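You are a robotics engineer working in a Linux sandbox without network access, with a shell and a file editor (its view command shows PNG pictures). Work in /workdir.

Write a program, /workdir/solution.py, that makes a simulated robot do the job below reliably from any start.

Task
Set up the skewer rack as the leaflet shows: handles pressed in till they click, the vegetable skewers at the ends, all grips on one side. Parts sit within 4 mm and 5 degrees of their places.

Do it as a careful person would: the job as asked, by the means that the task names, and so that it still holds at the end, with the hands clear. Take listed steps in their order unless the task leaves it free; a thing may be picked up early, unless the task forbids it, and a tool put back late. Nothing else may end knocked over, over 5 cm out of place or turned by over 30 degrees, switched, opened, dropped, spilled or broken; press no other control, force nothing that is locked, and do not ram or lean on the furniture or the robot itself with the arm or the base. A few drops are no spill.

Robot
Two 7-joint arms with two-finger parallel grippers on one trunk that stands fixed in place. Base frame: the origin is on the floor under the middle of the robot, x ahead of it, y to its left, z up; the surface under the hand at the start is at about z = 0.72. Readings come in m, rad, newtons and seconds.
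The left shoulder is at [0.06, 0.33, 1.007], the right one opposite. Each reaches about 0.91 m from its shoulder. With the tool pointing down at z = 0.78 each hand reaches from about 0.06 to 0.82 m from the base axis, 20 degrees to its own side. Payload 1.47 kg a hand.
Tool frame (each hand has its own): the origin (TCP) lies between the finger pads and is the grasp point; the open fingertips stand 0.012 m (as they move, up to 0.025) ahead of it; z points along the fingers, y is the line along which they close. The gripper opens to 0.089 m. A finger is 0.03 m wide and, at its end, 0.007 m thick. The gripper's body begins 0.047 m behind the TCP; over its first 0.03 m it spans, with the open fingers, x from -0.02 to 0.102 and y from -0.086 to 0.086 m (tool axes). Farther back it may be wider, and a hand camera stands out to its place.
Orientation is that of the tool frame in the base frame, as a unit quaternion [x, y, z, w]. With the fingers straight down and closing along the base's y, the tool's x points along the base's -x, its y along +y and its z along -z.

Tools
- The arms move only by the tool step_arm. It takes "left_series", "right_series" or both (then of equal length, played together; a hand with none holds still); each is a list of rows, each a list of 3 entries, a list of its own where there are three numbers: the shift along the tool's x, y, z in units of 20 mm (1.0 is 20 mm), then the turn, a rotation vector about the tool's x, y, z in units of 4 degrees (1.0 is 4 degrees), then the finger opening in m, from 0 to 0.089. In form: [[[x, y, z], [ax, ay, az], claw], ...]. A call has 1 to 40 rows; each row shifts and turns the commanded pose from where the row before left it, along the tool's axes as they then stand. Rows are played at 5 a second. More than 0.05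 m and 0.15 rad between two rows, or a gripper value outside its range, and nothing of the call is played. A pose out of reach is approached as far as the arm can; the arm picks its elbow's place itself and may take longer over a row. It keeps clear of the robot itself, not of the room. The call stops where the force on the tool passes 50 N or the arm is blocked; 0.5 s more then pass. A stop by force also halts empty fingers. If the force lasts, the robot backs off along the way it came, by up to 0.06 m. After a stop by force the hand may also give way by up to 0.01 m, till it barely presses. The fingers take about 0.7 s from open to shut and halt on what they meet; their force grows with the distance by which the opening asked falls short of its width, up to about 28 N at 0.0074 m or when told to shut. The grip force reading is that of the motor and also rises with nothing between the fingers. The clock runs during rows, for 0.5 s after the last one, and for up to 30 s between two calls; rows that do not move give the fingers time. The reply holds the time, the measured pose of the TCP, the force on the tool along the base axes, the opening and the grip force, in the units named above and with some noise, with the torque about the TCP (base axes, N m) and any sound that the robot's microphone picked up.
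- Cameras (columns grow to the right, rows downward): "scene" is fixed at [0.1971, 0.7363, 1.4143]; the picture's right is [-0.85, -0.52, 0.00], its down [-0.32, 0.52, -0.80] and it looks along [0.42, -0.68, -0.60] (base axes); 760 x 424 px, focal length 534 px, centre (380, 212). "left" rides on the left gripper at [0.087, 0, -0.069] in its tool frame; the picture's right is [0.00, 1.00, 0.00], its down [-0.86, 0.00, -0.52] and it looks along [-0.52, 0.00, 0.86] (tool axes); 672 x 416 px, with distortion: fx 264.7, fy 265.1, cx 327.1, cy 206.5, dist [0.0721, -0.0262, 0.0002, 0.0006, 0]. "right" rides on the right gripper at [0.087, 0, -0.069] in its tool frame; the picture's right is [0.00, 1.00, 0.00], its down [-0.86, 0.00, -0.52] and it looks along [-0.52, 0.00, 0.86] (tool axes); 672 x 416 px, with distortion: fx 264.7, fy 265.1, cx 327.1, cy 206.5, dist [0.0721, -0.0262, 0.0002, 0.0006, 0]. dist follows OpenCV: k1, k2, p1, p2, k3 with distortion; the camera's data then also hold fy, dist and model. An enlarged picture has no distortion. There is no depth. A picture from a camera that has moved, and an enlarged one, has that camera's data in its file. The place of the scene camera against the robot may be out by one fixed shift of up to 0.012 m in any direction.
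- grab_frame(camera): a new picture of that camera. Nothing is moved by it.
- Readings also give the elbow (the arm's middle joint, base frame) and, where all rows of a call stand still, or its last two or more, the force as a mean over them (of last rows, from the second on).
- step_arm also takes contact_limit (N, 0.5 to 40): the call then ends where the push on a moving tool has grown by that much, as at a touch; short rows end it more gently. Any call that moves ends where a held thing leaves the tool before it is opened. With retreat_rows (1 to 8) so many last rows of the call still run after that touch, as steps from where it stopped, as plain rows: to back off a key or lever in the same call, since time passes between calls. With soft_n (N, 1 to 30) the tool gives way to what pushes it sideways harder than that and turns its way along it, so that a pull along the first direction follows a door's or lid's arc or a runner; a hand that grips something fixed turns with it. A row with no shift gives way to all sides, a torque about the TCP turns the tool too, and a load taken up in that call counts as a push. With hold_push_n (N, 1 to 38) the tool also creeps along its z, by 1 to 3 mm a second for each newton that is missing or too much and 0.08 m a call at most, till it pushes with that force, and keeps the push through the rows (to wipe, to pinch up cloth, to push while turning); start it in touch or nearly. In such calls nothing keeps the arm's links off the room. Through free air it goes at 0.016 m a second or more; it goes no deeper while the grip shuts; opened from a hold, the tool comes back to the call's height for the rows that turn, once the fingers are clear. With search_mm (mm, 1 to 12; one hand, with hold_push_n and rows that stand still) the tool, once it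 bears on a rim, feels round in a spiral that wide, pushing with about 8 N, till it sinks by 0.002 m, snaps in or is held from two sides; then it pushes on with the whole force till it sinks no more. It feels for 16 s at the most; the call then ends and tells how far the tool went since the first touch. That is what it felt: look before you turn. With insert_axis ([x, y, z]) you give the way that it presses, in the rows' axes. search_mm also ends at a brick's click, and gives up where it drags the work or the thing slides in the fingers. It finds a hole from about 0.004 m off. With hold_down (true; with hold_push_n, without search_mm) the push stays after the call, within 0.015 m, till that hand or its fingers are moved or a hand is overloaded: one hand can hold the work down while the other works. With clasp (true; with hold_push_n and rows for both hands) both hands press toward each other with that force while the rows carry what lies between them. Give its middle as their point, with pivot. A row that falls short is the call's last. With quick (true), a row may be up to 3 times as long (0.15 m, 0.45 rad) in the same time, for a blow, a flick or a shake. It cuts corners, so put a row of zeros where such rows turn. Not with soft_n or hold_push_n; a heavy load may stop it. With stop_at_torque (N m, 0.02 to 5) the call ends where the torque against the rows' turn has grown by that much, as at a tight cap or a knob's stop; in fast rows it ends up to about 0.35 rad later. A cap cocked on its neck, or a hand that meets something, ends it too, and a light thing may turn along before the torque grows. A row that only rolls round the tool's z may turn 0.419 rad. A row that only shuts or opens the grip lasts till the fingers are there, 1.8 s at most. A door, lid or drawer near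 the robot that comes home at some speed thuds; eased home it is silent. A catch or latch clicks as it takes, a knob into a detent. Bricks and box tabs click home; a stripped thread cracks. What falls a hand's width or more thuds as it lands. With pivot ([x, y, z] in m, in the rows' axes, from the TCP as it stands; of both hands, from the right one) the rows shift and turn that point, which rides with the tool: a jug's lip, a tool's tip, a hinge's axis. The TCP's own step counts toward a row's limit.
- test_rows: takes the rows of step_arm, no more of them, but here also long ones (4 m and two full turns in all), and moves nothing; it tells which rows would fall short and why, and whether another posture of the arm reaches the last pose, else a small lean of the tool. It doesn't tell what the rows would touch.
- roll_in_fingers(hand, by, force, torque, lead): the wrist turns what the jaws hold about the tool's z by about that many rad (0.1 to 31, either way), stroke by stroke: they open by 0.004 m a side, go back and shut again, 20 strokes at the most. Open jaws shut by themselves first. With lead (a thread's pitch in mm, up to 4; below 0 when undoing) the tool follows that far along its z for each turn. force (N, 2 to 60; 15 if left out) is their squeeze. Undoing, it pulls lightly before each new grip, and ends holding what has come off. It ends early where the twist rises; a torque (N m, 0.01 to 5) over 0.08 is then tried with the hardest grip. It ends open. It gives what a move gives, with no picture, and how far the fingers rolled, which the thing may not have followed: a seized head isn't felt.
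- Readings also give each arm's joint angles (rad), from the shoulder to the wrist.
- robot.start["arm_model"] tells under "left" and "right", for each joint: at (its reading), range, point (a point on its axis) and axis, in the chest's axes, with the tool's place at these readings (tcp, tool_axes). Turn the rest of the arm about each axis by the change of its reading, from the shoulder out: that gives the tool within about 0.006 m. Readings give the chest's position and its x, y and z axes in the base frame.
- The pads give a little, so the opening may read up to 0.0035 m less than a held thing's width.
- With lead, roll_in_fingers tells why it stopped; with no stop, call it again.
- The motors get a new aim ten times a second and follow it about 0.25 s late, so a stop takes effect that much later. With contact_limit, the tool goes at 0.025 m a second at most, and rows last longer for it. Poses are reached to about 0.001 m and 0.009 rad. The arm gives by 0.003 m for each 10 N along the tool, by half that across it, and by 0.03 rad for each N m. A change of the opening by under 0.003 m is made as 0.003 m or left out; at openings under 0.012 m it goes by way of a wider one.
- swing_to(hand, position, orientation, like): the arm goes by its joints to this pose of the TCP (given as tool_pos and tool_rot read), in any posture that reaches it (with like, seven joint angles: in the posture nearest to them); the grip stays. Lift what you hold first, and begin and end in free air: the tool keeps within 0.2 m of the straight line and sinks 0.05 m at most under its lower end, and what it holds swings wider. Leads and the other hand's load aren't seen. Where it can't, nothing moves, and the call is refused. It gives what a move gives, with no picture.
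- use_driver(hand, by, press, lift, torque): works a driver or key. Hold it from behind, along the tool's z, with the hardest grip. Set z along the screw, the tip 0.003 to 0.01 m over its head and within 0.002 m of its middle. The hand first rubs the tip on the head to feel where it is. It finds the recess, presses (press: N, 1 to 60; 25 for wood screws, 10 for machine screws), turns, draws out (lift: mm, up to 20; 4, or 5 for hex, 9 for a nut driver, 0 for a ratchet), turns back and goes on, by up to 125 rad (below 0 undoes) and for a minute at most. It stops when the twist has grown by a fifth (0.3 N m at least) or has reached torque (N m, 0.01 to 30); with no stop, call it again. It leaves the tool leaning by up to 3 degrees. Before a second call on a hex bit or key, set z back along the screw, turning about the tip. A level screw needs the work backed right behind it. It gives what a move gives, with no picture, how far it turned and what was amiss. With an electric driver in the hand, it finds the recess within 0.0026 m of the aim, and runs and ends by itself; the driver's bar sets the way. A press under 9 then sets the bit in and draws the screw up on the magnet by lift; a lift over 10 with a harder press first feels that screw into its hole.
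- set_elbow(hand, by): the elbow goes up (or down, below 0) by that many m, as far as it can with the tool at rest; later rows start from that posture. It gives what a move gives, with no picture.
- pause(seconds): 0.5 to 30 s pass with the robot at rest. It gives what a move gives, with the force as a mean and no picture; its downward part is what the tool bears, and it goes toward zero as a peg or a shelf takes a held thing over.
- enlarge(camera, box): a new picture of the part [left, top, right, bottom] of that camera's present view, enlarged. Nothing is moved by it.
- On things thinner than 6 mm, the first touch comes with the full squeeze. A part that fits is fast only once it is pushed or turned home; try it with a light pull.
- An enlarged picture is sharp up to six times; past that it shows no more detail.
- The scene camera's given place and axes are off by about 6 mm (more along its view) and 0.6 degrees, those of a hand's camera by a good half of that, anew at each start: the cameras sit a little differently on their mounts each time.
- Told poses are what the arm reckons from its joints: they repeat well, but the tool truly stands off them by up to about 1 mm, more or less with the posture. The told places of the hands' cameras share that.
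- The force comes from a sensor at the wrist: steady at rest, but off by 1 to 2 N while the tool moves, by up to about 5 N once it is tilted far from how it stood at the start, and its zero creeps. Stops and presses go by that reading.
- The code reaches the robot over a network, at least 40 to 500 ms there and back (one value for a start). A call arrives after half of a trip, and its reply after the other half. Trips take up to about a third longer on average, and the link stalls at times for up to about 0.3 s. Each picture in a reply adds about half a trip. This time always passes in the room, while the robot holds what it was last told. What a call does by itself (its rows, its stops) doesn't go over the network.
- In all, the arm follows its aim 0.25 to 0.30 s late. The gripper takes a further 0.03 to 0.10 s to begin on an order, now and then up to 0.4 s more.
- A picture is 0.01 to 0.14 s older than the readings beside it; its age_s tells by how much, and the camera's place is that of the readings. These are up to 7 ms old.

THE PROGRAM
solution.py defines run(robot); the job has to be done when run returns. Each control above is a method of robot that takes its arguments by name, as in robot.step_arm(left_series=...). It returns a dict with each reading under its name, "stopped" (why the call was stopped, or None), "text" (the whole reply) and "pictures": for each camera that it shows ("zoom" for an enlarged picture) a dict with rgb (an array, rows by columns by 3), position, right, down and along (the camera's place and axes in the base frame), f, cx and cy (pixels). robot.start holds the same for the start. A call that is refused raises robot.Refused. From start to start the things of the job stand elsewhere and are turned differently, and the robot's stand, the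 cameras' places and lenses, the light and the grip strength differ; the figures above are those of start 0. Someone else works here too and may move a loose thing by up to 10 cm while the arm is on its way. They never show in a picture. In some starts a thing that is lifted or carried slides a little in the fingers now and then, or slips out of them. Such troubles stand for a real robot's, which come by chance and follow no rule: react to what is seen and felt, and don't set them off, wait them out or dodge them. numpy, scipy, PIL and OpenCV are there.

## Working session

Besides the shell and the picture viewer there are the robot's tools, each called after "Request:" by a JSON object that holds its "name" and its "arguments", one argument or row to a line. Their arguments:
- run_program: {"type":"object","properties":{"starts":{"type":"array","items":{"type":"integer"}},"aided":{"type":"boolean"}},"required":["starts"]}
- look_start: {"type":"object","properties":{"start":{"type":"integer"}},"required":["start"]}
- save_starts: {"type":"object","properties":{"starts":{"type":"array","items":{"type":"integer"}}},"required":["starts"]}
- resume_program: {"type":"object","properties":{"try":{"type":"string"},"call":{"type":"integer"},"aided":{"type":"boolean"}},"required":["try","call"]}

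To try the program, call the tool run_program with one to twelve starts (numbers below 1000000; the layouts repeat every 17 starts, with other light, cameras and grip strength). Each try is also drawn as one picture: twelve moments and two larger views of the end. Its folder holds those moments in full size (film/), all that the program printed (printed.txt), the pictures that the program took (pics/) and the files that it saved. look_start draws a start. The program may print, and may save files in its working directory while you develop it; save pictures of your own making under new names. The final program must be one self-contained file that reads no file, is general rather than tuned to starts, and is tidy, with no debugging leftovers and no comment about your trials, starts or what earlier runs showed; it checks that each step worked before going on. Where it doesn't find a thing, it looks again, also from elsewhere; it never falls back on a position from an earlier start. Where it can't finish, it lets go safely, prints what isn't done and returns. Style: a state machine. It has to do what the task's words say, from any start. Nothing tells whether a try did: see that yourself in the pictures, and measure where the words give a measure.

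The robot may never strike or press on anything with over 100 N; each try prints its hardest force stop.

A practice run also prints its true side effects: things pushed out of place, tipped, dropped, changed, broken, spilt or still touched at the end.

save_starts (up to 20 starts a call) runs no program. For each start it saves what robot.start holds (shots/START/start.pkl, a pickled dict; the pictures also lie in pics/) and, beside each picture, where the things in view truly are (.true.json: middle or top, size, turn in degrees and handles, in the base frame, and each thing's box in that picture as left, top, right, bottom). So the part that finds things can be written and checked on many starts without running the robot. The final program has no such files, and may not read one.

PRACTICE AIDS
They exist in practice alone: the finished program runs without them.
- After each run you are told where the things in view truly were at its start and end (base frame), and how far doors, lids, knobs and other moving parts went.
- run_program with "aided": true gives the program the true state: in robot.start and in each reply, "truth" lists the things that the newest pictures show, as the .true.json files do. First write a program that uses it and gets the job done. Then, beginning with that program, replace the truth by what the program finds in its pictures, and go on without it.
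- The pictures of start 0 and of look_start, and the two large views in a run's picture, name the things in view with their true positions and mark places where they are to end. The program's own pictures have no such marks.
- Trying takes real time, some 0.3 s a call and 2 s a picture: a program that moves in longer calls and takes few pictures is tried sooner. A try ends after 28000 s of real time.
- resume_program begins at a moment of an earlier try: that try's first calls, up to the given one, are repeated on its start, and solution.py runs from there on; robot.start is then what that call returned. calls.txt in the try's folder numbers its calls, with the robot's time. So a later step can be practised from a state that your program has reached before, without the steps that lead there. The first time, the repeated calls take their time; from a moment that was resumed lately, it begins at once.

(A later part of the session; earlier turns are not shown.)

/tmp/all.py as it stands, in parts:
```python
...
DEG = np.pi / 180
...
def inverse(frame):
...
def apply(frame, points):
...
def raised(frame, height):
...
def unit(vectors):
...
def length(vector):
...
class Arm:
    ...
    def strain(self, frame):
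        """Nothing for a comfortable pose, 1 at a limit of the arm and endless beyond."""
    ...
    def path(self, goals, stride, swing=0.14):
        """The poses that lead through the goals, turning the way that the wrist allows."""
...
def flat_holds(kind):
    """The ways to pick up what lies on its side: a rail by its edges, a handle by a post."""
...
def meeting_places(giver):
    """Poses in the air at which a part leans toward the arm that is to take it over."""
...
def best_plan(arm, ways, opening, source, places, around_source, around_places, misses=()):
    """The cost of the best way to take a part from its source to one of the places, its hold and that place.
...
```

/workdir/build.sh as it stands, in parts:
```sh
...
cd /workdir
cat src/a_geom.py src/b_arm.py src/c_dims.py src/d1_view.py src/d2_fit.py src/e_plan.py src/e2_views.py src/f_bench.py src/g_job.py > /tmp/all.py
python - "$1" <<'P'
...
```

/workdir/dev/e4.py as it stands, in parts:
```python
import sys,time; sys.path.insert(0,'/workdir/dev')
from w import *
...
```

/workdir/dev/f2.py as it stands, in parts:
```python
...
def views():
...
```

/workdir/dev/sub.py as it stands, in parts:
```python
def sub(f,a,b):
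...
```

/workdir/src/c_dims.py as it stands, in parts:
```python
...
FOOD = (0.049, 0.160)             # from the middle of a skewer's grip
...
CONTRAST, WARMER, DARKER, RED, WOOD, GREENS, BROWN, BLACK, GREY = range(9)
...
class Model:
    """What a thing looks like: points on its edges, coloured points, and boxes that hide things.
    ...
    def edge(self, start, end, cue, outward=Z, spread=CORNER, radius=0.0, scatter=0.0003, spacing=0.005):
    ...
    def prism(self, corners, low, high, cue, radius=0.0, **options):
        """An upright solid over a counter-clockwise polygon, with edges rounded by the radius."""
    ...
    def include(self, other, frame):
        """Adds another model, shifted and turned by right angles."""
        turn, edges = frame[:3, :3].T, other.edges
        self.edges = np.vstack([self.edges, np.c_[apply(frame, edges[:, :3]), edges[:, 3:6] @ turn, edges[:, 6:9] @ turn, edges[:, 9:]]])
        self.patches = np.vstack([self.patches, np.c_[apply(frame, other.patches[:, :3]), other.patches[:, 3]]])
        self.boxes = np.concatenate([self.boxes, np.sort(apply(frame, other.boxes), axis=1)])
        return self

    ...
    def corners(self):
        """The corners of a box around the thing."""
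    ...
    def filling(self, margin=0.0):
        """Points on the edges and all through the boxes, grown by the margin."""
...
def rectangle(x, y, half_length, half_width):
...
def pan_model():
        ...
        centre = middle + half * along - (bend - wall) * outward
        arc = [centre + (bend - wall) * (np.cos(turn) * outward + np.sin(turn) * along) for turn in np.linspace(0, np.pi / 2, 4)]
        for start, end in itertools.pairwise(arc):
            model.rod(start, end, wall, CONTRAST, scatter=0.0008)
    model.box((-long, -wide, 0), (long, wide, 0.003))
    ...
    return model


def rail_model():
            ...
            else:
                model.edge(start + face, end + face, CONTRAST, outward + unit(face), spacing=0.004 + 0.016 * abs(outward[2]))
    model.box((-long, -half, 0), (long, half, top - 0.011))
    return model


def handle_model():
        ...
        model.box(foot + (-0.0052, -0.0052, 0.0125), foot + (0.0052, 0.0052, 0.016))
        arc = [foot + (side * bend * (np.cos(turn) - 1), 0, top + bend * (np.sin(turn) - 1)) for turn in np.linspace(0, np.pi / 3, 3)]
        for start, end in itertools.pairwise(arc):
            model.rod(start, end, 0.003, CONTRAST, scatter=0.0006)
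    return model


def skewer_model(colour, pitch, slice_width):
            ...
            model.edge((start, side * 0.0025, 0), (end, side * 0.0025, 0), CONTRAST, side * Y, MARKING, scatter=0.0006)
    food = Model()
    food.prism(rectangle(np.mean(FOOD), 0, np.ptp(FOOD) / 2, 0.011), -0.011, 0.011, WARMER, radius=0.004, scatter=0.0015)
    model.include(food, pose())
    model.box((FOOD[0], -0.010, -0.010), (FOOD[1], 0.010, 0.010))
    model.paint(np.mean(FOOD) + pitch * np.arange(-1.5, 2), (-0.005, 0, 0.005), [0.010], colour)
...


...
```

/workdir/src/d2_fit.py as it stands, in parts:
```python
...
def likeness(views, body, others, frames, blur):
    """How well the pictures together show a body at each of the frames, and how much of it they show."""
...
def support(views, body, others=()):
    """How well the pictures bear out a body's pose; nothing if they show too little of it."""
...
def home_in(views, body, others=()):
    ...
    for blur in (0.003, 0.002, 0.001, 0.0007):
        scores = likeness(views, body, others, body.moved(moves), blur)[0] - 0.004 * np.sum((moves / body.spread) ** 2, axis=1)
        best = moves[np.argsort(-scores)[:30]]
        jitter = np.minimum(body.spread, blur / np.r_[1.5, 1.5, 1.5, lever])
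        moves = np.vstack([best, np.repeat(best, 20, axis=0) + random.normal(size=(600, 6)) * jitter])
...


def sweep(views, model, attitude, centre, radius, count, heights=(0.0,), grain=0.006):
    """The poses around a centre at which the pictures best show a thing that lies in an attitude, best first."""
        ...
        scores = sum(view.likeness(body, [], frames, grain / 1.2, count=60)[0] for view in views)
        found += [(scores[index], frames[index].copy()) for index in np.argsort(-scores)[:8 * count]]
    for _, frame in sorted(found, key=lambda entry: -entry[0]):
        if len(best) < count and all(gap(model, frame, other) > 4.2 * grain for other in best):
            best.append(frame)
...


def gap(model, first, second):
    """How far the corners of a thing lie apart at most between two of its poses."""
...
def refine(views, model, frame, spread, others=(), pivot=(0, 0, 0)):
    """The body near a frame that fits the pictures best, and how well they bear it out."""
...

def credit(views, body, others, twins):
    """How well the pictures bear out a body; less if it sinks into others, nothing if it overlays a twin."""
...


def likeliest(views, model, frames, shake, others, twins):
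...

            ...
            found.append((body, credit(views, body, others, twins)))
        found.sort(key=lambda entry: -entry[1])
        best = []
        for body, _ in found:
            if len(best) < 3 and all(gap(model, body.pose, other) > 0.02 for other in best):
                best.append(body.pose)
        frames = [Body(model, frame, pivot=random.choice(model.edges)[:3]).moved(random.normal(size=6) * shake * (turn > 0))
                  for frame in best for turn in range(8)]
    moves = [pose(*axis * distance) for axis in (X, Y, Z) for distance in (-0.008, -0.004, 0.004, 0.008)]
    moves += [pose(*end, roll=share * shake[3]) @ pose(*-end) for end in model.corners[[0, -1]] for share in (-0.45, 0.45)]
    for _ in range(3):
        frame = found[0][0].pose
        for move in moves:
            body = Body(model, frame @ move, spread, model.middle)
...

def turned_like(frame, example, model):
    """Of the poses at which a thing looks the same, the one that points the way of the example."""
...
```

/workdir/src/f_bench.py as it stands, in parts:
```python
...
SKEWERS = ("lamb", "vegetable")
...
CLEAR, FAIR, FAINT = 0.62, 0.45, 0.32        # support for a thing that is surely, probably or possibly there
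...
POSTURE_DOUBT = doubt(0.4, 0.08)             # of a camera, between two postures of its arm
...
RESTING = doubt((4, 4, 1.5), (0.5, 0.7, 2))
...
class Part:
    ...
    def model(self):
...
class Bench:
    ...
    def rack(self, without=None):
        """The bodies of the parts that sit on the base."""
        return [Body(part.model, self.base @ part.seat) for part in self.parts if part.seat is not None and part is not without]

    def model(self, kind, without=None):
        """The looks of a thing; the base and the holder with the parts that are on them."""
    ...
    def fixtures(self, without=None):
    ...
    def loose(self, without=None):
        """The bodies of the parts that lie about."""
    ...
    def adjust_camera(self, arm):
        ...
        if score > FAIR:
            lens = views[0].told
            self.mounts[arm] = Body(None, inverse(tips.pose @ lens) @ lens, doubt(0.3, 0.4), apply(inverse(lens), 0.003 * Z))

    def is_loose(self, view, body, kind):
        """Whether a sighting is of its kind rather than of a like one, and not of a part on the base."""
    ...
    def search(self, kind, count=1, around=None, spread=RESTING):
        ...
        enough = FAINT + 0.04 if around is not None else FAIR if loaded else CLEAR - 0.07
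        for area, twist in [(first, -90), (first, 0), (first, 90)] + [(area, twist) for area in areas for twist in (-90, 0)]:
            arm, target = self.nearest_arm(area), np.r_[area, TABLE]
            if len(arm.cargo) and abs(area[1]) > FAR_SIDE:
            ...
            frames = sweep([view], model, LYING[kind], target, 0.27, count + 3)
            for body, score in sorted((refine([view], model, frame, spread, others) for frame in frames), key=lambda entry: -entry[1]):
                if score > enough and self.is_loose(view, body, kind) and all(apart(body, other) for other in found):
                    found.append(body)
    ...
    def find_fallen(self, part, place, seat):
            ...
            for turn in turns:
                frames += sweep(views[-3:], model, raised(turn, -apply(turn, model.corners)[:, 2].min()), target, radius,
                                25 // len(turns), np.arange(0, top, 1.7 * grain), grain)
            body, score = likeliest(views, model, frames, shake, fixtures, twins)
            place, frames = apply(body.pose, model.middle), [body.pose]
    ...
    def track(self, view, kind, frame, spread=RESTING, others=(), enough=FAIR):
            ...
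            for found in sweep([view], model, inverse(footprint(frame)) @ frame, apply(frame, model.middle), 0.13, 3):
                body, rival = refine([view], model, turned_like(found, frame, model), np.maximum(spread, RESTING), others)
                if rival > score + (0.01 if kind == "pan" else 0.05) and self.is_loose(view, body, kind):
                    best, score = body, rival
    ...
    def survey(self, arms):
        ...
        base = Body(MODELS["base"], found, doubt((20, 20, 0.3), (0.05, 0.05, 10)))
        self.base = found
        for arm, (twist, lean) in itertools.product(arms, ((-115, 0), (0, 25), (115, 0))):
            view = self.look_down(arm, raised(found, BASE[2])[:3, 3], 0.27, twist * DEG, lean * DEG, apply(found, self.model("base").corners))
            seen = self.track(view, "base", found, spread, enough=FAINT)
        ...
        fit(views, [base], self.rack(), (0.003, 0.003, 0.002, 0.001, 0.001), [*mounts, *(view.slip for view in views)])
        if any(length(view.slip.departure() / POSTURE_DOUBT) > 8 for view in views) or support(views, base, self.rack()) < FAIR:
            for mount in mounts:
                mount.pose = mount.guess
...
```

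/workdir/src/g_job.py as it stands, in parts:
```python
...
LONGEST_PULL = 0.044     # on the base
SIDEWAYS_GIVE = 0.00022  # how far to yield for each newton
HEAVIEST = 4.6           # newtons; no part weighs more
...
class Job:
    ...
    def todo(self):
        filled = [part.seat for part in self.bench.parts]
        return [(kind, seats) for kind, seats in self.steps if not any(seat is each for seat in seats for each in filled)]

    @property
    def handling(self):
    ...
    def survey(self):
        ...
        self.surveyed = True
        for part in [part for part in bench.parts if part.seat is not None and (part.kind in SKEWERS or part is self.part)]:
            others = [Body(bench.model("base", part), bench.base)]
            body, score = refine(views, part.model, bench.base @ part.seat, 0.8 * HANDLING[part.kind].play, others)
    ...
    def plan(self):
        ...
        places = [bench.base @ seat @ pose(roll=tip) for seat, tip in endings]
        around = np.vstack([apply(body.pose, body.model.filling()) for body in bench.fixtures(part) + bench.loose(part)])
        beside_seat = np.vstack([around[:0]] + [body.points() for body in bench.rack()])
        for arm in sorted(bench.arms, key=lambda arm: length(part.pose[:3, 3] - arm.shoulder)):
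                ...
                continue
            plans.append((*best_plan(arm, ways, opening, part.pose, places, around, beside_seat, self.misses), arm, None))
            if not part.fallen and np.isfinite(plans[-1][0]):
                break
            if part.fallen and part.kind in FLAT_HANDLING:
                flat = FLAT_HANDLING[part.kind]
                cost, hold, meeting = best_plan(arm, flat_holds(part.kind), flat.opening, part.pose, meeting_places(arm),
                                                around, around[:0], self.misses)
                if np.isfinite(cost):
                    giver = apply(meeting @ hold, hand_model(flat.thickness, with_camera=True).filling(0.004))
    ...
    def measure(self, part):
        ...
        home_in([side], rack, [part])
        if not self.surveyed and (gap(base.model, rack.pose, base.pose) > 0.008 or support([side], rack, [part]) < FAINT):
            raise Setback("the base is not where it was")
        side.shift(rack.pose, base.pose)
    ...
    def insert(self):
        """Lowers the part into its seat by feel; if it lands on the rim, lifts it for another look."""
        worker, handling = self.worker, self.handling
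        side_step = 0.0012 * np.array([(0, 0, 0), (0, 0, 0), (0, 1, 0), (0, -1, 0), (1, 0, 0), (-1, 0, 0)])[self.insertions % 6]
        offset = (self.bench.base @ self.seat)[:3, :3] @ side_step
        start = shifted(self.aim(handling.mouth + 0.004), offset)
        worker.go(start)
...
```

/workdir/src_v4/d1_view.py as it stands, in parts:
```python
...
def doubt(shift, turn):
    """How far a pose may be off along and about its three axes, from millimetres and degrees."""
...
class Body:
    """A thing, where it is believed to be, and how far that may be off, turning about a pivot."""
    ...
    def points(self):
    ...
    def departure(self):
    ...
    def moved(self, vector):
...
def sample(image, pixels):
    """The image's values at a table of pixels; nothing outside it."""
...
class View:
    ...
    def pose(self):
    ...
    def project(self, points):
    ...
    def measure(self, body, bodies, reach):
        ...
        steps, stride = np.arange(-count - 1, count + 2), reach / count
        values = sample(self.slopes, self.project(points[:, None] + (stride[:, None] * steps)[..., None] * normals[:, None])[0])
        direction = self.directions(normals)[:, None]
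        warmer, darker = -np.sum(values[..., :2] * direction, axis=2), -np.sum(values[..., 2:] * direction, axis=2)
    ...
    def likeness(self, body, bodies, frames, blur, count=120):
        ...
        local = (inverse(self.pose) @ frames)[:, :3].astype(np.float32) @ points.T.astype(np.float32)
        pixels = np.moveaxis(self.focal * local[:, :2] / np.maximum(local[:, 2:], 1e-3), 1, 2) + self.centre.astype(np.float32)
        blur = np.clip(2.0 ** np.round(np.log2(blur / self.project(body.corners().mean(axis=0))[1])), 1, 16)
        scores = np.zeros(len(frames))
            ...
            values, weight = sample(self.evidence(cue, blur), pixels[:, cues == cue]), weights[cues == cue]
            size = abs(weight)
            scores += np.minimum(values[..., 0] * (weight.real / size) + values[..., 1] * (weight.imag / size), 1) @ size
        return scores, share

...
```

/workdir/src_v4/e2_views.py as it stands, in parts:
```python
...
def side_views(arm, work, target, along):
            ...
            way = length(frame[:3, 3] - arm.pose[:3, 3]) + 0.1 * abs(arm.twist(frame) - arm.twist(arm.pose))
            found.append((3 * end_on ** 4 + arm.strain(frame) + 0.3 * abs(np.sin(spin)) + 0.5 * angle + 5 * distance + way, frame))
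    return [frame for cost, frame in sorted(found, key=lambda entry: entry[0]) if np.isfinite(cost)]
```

```bash
cd /workdir; cat > /tmp/ed.py <<'E'
import sys; sys.path.insert(0,'/workdir/dev')
from sub import sub
f='src/c_dims.py'
sub(f,'''        self.edges = np.vstack([self.edges, np.c_[apply(frame, edges[:, :3]), edges[:, 3:6] @ turn, edges[:, 6:9] @ turn, edges[:, 9:]]])
''','''        edges = np.c_[apply(frame, edges[:, :3]), edges[:, 3:6] @ turn, edges[:, 6:9] @ turn, edges[:, 9:]]
        self.edges = np.vstack([self.edges, edges])
''')
sub(f,'''        arc = [centre + (bend - wall) * (np.cos(turn) * outward + np.sin(turn) * along) for turn in np.linspace(0, np.pi / 2, 4)]
''','''        arc = [centre + (bend - wall) * (np.cos(turn) * outward + np.sin(turn) * along)
               for turn in np.linspace(0, np.pi / 2, 4)]
''')
sub(f,'''                model.edge(start + face, end + face, CONTRAST, outward + unit(face), spacing=0.004 + 0.016 * abs(outward[2]))
''','''                spacing = 0.004 + 0.016 * abs(outward[2])
                model.edge(start + face, end + face, CONTRAST, outward + unit(face), spacing=spacing)
''')
sub(f,'''        arc = [foot + (side * bend * (np.cos(turn) - 1), 0, top + bend * (np.sin(turn) - 1)) for turn in np.linspace(0, np.pi / 3, 3)]
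''','''        arc = [foot + (side * bend * (np.cos(turn) - 1), 0, top + bend * (np.sin(turn) - 1))
               for turn in np.linspace(0, np.pi / 3, 3)]
''')
sub(f,'''    food = Model()
    food.prism(rectangle(np.mean(FOOD), 0, np.ptp(FOOD) / 2, 0.011), -0.011, 0.011, WARMER, radius=0.004, scatter=0.0015)
    model.include(food, pose())
''','''    food = rectangle(np.mean(FOOD), 0, np.ptp(FOOD) / 2, 0.011)
    model.prism(food, -0.011, 0.011, WARMER, radius=0.004, scatter=0.0015)
''')
f='src/d1_view.py'
sub(f,'''        values = sample(self.slopes, self.project(points[:, None] + (stride[:, None] * steps)[..., None] * normals[:, None])[0])
''','''        across = points[:, None] + (stride[:, None] * steps)[..., None] * normals[:, None]
        values = sample(self.slopes, self.project(across)[0])
''')
sub(f,'''        pixels = np.moveaxis(self.focal * local[:, :2] / np.maximum(local[:, 2:], 1e-3), 1, 2) + self.centre.astype(np.float32)
''','''        offsets = self.focal * local[:, :2] / np.maximum(local[:, 2:], 1e-3)
        pixels = np.moveaxis(offsets, 1, 2) + self.centre.astype(np.float32)
''')
sub(f,'''            size = abs(weight)
            scores += np.minimum(values[..., 0] * (weight.real / size) + values[..., 1] * (weight.imag / size), 1) @ size
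''','''            way = weight / abs(weight)
            scores += np.minimum(values[..., 0] * way.real + values[..., 1] * way.imag, 1) @ abs(weight)
''')
f='src/d2_fit.py'
sub(f,'''        scores = likeness(views, body, others, body.moved(moves), blur)[0] - 0.004 * np.sum((moves / body.spread) ** 2, axis=1)
        best = moves[np.argsort(-scores)[:30]]
''','''        scores = likeness(views, body, others, body.moved(moves), blur)[0]
        best = moves[np.argsort(0.004 * np.sum((moves / body.spread) ** 2, axis=1) - scores)[:30]]
''')
sub(f,'''        frames = [Body(model, frame, pivot=random.choice(model.edges)[:3]).moved(random.normal(size=6) * shake * (turn > 0))
                  for frame in best for turn in range(8)]
''','''        frames = [Body(model, frame, pivot=random.choice(model.edges)[:3]).moved(random.normal(size=6) * size)
                  for frame in best for size in [0] + 7 * [shake]]
''')
sub(f,'''    moves += [pose(*end, roll=share * shake[3]) @ pose(*-end) for end in model.corners[[0, -1]] for share in (-0.45, 0.45)]
''','''    moves += [pose(*end, roll=share * shake[3]) @ pose(*-end)
              for end in model.corners[[0, -1]] for share in (-0.45, 0.45)]
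''')
sub(f,'''def credit(''','''def best_first(found):
    """Sorts pairs of a thing and its score."""
    return sorted(found, key=lambda entry: -entry[1])


def credit(''')
sub(f,'''        found += [(scores[index], frames[index].copy()) for index in np.argsort(-scores)[:8 * count]]
    for _, frame in sorted(found, key=lambda entry: -entry[0]):
''','''        found += [(frames[index].copy(), scores[index]) for index in np.argsort(-scores)[:8 * count]]
    for frame, _ in best_first(found):
''')
sub(f,'''        found.sort(key=lambda entry: -entry[1])
        best = []
        for body, _ in found:
''','''        best = []
        for body, _ in best_first(found):
''')
sub(f,'''        frame = found[0][0].pose
''','''        frame = best_first(found)[0][0].pose
''')
sub(f,'''        found.sort(key=lambda entry: -entry[1])
    return found[0]
''','''    return best_first(found)[0]
''')
sub('src/e2_views.py','''            found.append((3 * end_on ** 4 + arm.strain(frame) + 0.3 * abs(np.sin(spin)) + 0.5 * angle + 5 * distance + way, frame))
''','''            blindness = 3 * end_on ** 4 + 0.3 * abs(np.sin(spin)) + 0.5 * angle + 5 * distance
            found.append((blindness + arm.strain(frame) + way, frame))
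''')
f='src/f_bench.py'
sub(f,'''        return [Body(part.model, self.base @ part.seat) for part in self.parts if part.seat is not None and part is not without]
''','''        return [Body(part.model, self.base @ part.seat) for part in self.parts
                if part.seat is not None and part is not without]
''')
sub(f,'''            lens = views[0].told
            self.mounts[arm] = Body(None, inverse(tips.pose @ lens) @ lens, doubt(0.3, 0.4), apply(inverse(lens), 0.003 * Z))
''','''            lens = views[0].told
            pivot = apply(inverse(lens), 0.003 * Z)
            self.mounts[arm] = Body(None, inverse(tips.pose @ lens) @ lens, doubt(0.3, 0.4), pivot)
''')
sub(f,'''        for area, twist in [(first, -90), (first, 0), (first, 90)] + [(area, twist) for area in areas for twist in (-90, 0)]:
''','''        for area, twist in [(first, -90), (first, 0), (first, 90), *itertools.product(areas, (-90, 0))]:
''')
sub(f,'''            for body, score in sorted((refine([view], model, frame, spread, others) for frame in frames), key=lambda entry: -entry[1]):
''','''            for body, score in best_first(refine([view], model, frame, spread, others) for frame in frames):
''')
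sub(f,'''                frames += sweep(views[-3:], model, raised(turn, -apply(turn, model.corners)[:, 2].min()), target, radius,
                                25 // len(turns), np.arange(0, top, 1.7 * grain), grain)
''','''                attitude, heights = raised(turn, -apply(turn, model.corners)[:, 2].min()), np.arange(0, top, 1.7 * grain)
                frames += sweep(views[-3:], model, attitude, target, radius, 25 // len(turns), heights, grain)
''')
sub(f,'''                attitude, heights = raised(turn, -apply(turn, model.corners)[:, 2].min()), np.arange(0, top, 1.7 * grain)
''','''                attitude = raised(turn, -apply(turn, model.corners)[:, 2].min())
                heights = np.arange(0, top, 1.7 * grain)
''')
sub(f,'''                body, rival = refine([view], model, turned_like(found, frame, model), np.maximum(spread, RESTING), others)
''','''                found = turned_like(found, frame, model)
                body, rival = refine([view], model, found, np.maximum(spread, RESTING), others)
''')
sub(f,'''        self.base = found
        for arm''','''        self.base, corners = found, apply(found, self.model("base").corners)
        for arm''')
sub(f,'lean * DEG, apply(found, self.model("base").corners))','lean * DEG, corners)')
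sub(f,'''        if any(length(view.slip.departure() / POSTURE_DOUBT) > 8 for view in views) or support(views, base, self.rack()) < FAIR:
''','''        discord = max(length(view.slip.departure() / POSTURE_DOUBT) for view in views)
        if discord > 8 or support(views, base, self.rack()) < FAIR:
''')
f='src/g_job.py'
sub(f,'''        filled = [part.seat for part in self.bench.parts]
        return [(kind, seats) for kind, seats in self.steps if not any(seat is each for seat in seats for each in filled)]
''','''        return [(kind, seats) for kind, seats in self.steps
                if not any(seat is part.seat for seat in seats for part in self.bench.parts)]
''')
sub(f,'''        for part in [part for part in bench.parts if part.seat is not None and (part.kind in SKEWERS or part is self.part)]:
            others''','''        for part in bench.parts:
            if part.seat is None or not (part.kind in SKEWERS or part is self.part):
                continue
            others''')
sub(f,'''        around = np.vstack([apply(body.pose, body.model.filling()) for body in bench.fixtures(part) + bench.loose(part)])
''','''        bodies = bench.fixtures(part) + bench.loose(part)
        around = np.vstack([apply(body.pose, body.model.filling()) for body in bodies])
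''')
sub(f,'''            plans.append((*best_plan(arm, ways, opening, part.pose, places, around, beside_seat, self.misses), arm, None))
            if not part.fallen and np.isfinite(plans[-1][0]):
''','''            cost, hold, place = best_plan(arm, ways, opening, part.pose, places, around, beside_seat, self.misses)
            plans.append((cost, hold, place, arm, None))
            if not part.fallen and np.isfinite(cost):
''')
sub(f,'''                cost, hold, meeting = best_plan(arm, flat_holds(part.kind), flat.opening, part.pose, meeting_places(arm),
                                                around, around[:0], self.misses)
''','''                cost, hold, meeting = best_plan(arm, flat_holds(part.kind), flat.opening, part.pose,
                                                meeting_places(arm), around, around[:0], self.misses)
''')
sub(f,'''        if not self.surveyed and (gap(base.model, rack.pose, base.pose) > 0.008 or support([side], rack, [part]) < FAINT):
''','''        moved = gap(base.model, rack.pose, base.pose) > 0.008 or support([side], rack, [part]) < FAINT
        if moved and not self.surveyed:
''')
sub(f,'''        side_step = 0.0012 * np.array([(0, 0, 0), (0, 0, 0), (0, 1, 0), (0, -1, 0), (1, 0, 0), (-1, 0, 0)])[self.insertions % 6]
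        offset = (self.bench.base @ self.seat)[:3, :3] @ side_step
''','''        offset = (self.bench.base @ self.seat)[:3, :3] @ SIDE_STEPS[self.insertions % len(SIDE_STEPS)]
''')
sub(f,'''SIDEWAYS_GIVE =''','''SIDE_STEPS = 0.0012 * np.array([0 * X, 0 * X, Y, -Y, X, -X])    # off the seat, for one insertion after another
SIDEWAYS_GIVE =''')
E
python /tmp/ed.py; ./build.sh final; awk 'length>120{print FILENAME":"FNR": "$0}' src/*.py; python dev/lint.py; sed -n 1,60p dev/w.py | head -40; ls runs | tail -3; (time python dev/e4.py 2>&1) | tail -3
```

```text
1830 lines
undefined set()
unused {None}
attrs never read set()
attrs never set set()
long lines [] 1830
# helpers for logs of the state machine
import sys,glob,os,pickle,types; sys.path.insert(0,'/workdir/dev')
from data import *
for f in sorted(glob.glob('/workdir/src/*.py')): exec(compile(open(f).read(),f,'exec'))
cv2.setNumThreads(1)
np.set_printoptions(precision=1,suppress=True,linewidth=200)
MM=np.r_[[1e3]*3,[1/DEG]*3]
NAMES={'base':'rack base','pan':'drip pan','rail':'notched rail','handle':'rack handle','lamb':'lamb skewer','vegetable':'vegetable skewer','holder':'rail holder'}
CEN={'base':[0,0,.011],'pan':[0,0,.013],'rail':[0,0,.03],'handle':[0,0,.038],'lamb':[.091,0,0],'vegetable':[.091,0,0],'holder':[0,0,.01]}
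def tnear(truth,kind,P):
    c=[(length(apply(P,CEN[kind])-t['centre']),i,t) for i,t in enumerate(truth) if NAMES[kind] in t['name']]
    if not c: return None
    t=min(c)[2]; y=t['yaw']*DEG+(np.pi/2 if kind in('handle','lamb','vegetable') else 0); y=heading(P)+near_angle(2*(y-heading(P)))/2
    return pose(*t['centre'],y)@pose(*-np.array(CEN[kind]))
def off(truth,kind,P):
    T=tnear(truth,kind,P)
    return None if T is None else np.r_[(apply(P,CEN[kind])-apply(T,CEN[kind]))@T[:3,:3],between(T,P)[3:]]*MM
def mkview(e,tint=None):
    pic=dict(e['cam']); pic['rgb']=im=rgb(e)
    v=View(pic,e.get('tint',np.ones(3)) if tint is None else tint,Body(None,e['mounts'][e['side']]),[Body(hand_model(w,s!=e['side']),P) for s,(P,w) in e['tools'].items()]); v.raw=im; v.e=e; return v
_st=pickle.load(open('/workdir/shots/0/start.pkl','rb'))
def mkbench(e):
    b=Bench(types.SimpleNamespace(start=_st)); b.base,b.holder=e['base'],e['holder']; b.parts=[Part(*p) for p in e['parts']]
    for a in b.arms: a.pose,a.width=e['tools'][a.side]
    return b
def draw(v,bodies,others=(),S=1.5,crop=None):
    im=cv2.resize(v.raw,None,fx=S,fy=S,interpolation=cv2.INTER_CUBIC).copy()
    for b in bodies:
        P,N,C,_=v.outline(b); ok=v.shows(P,list(bodies)+list(others))
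        uv=(v.project(P)[0]+0.5)*S-0.5
        for p,c in zip(uv[ok],C[ok]): cv2.circle(im,tuple(np.round(p*8).astype(int)),9,[(255,255,0),(0,255,255),(0,255,0)][c],-1,cv2.LINE_AA,3)
    if crop is not None:
        uv=v.project(crop)[0]*S; lo=np.clip(uv.min(0)-25,0,None).astype(int); hi=(uv.max(0)+25).astype(int); im=im[lo[1]:hi[1],lo[0]:hi[0]]
    return im
def sheet(ims,out='/workdir/v/a.png',cols=2):
    w=max(i.shape[1] for i in ims); h=max(i.shape[0] for i in ims); M=np.zeros((h*((len(ims)+cols-1)//cols),w*cols,3),np.uint8)
    for k,i in enumerate(ims): M[k//cols*h:k//cols*h+i.shape[0],k%cols*w:k%cols*w+i.shape[1]]=i
    Image.fromarray(M).save(out)
def calls(run,s): return pickle.load(open(f'/workdir/runs/{run:03d}_start{s}/calls.pkl','rb'))
026_start59
026_start60
026_start61
real	0m0.576s
user	0m0.621s
sys	0m0.046s
```

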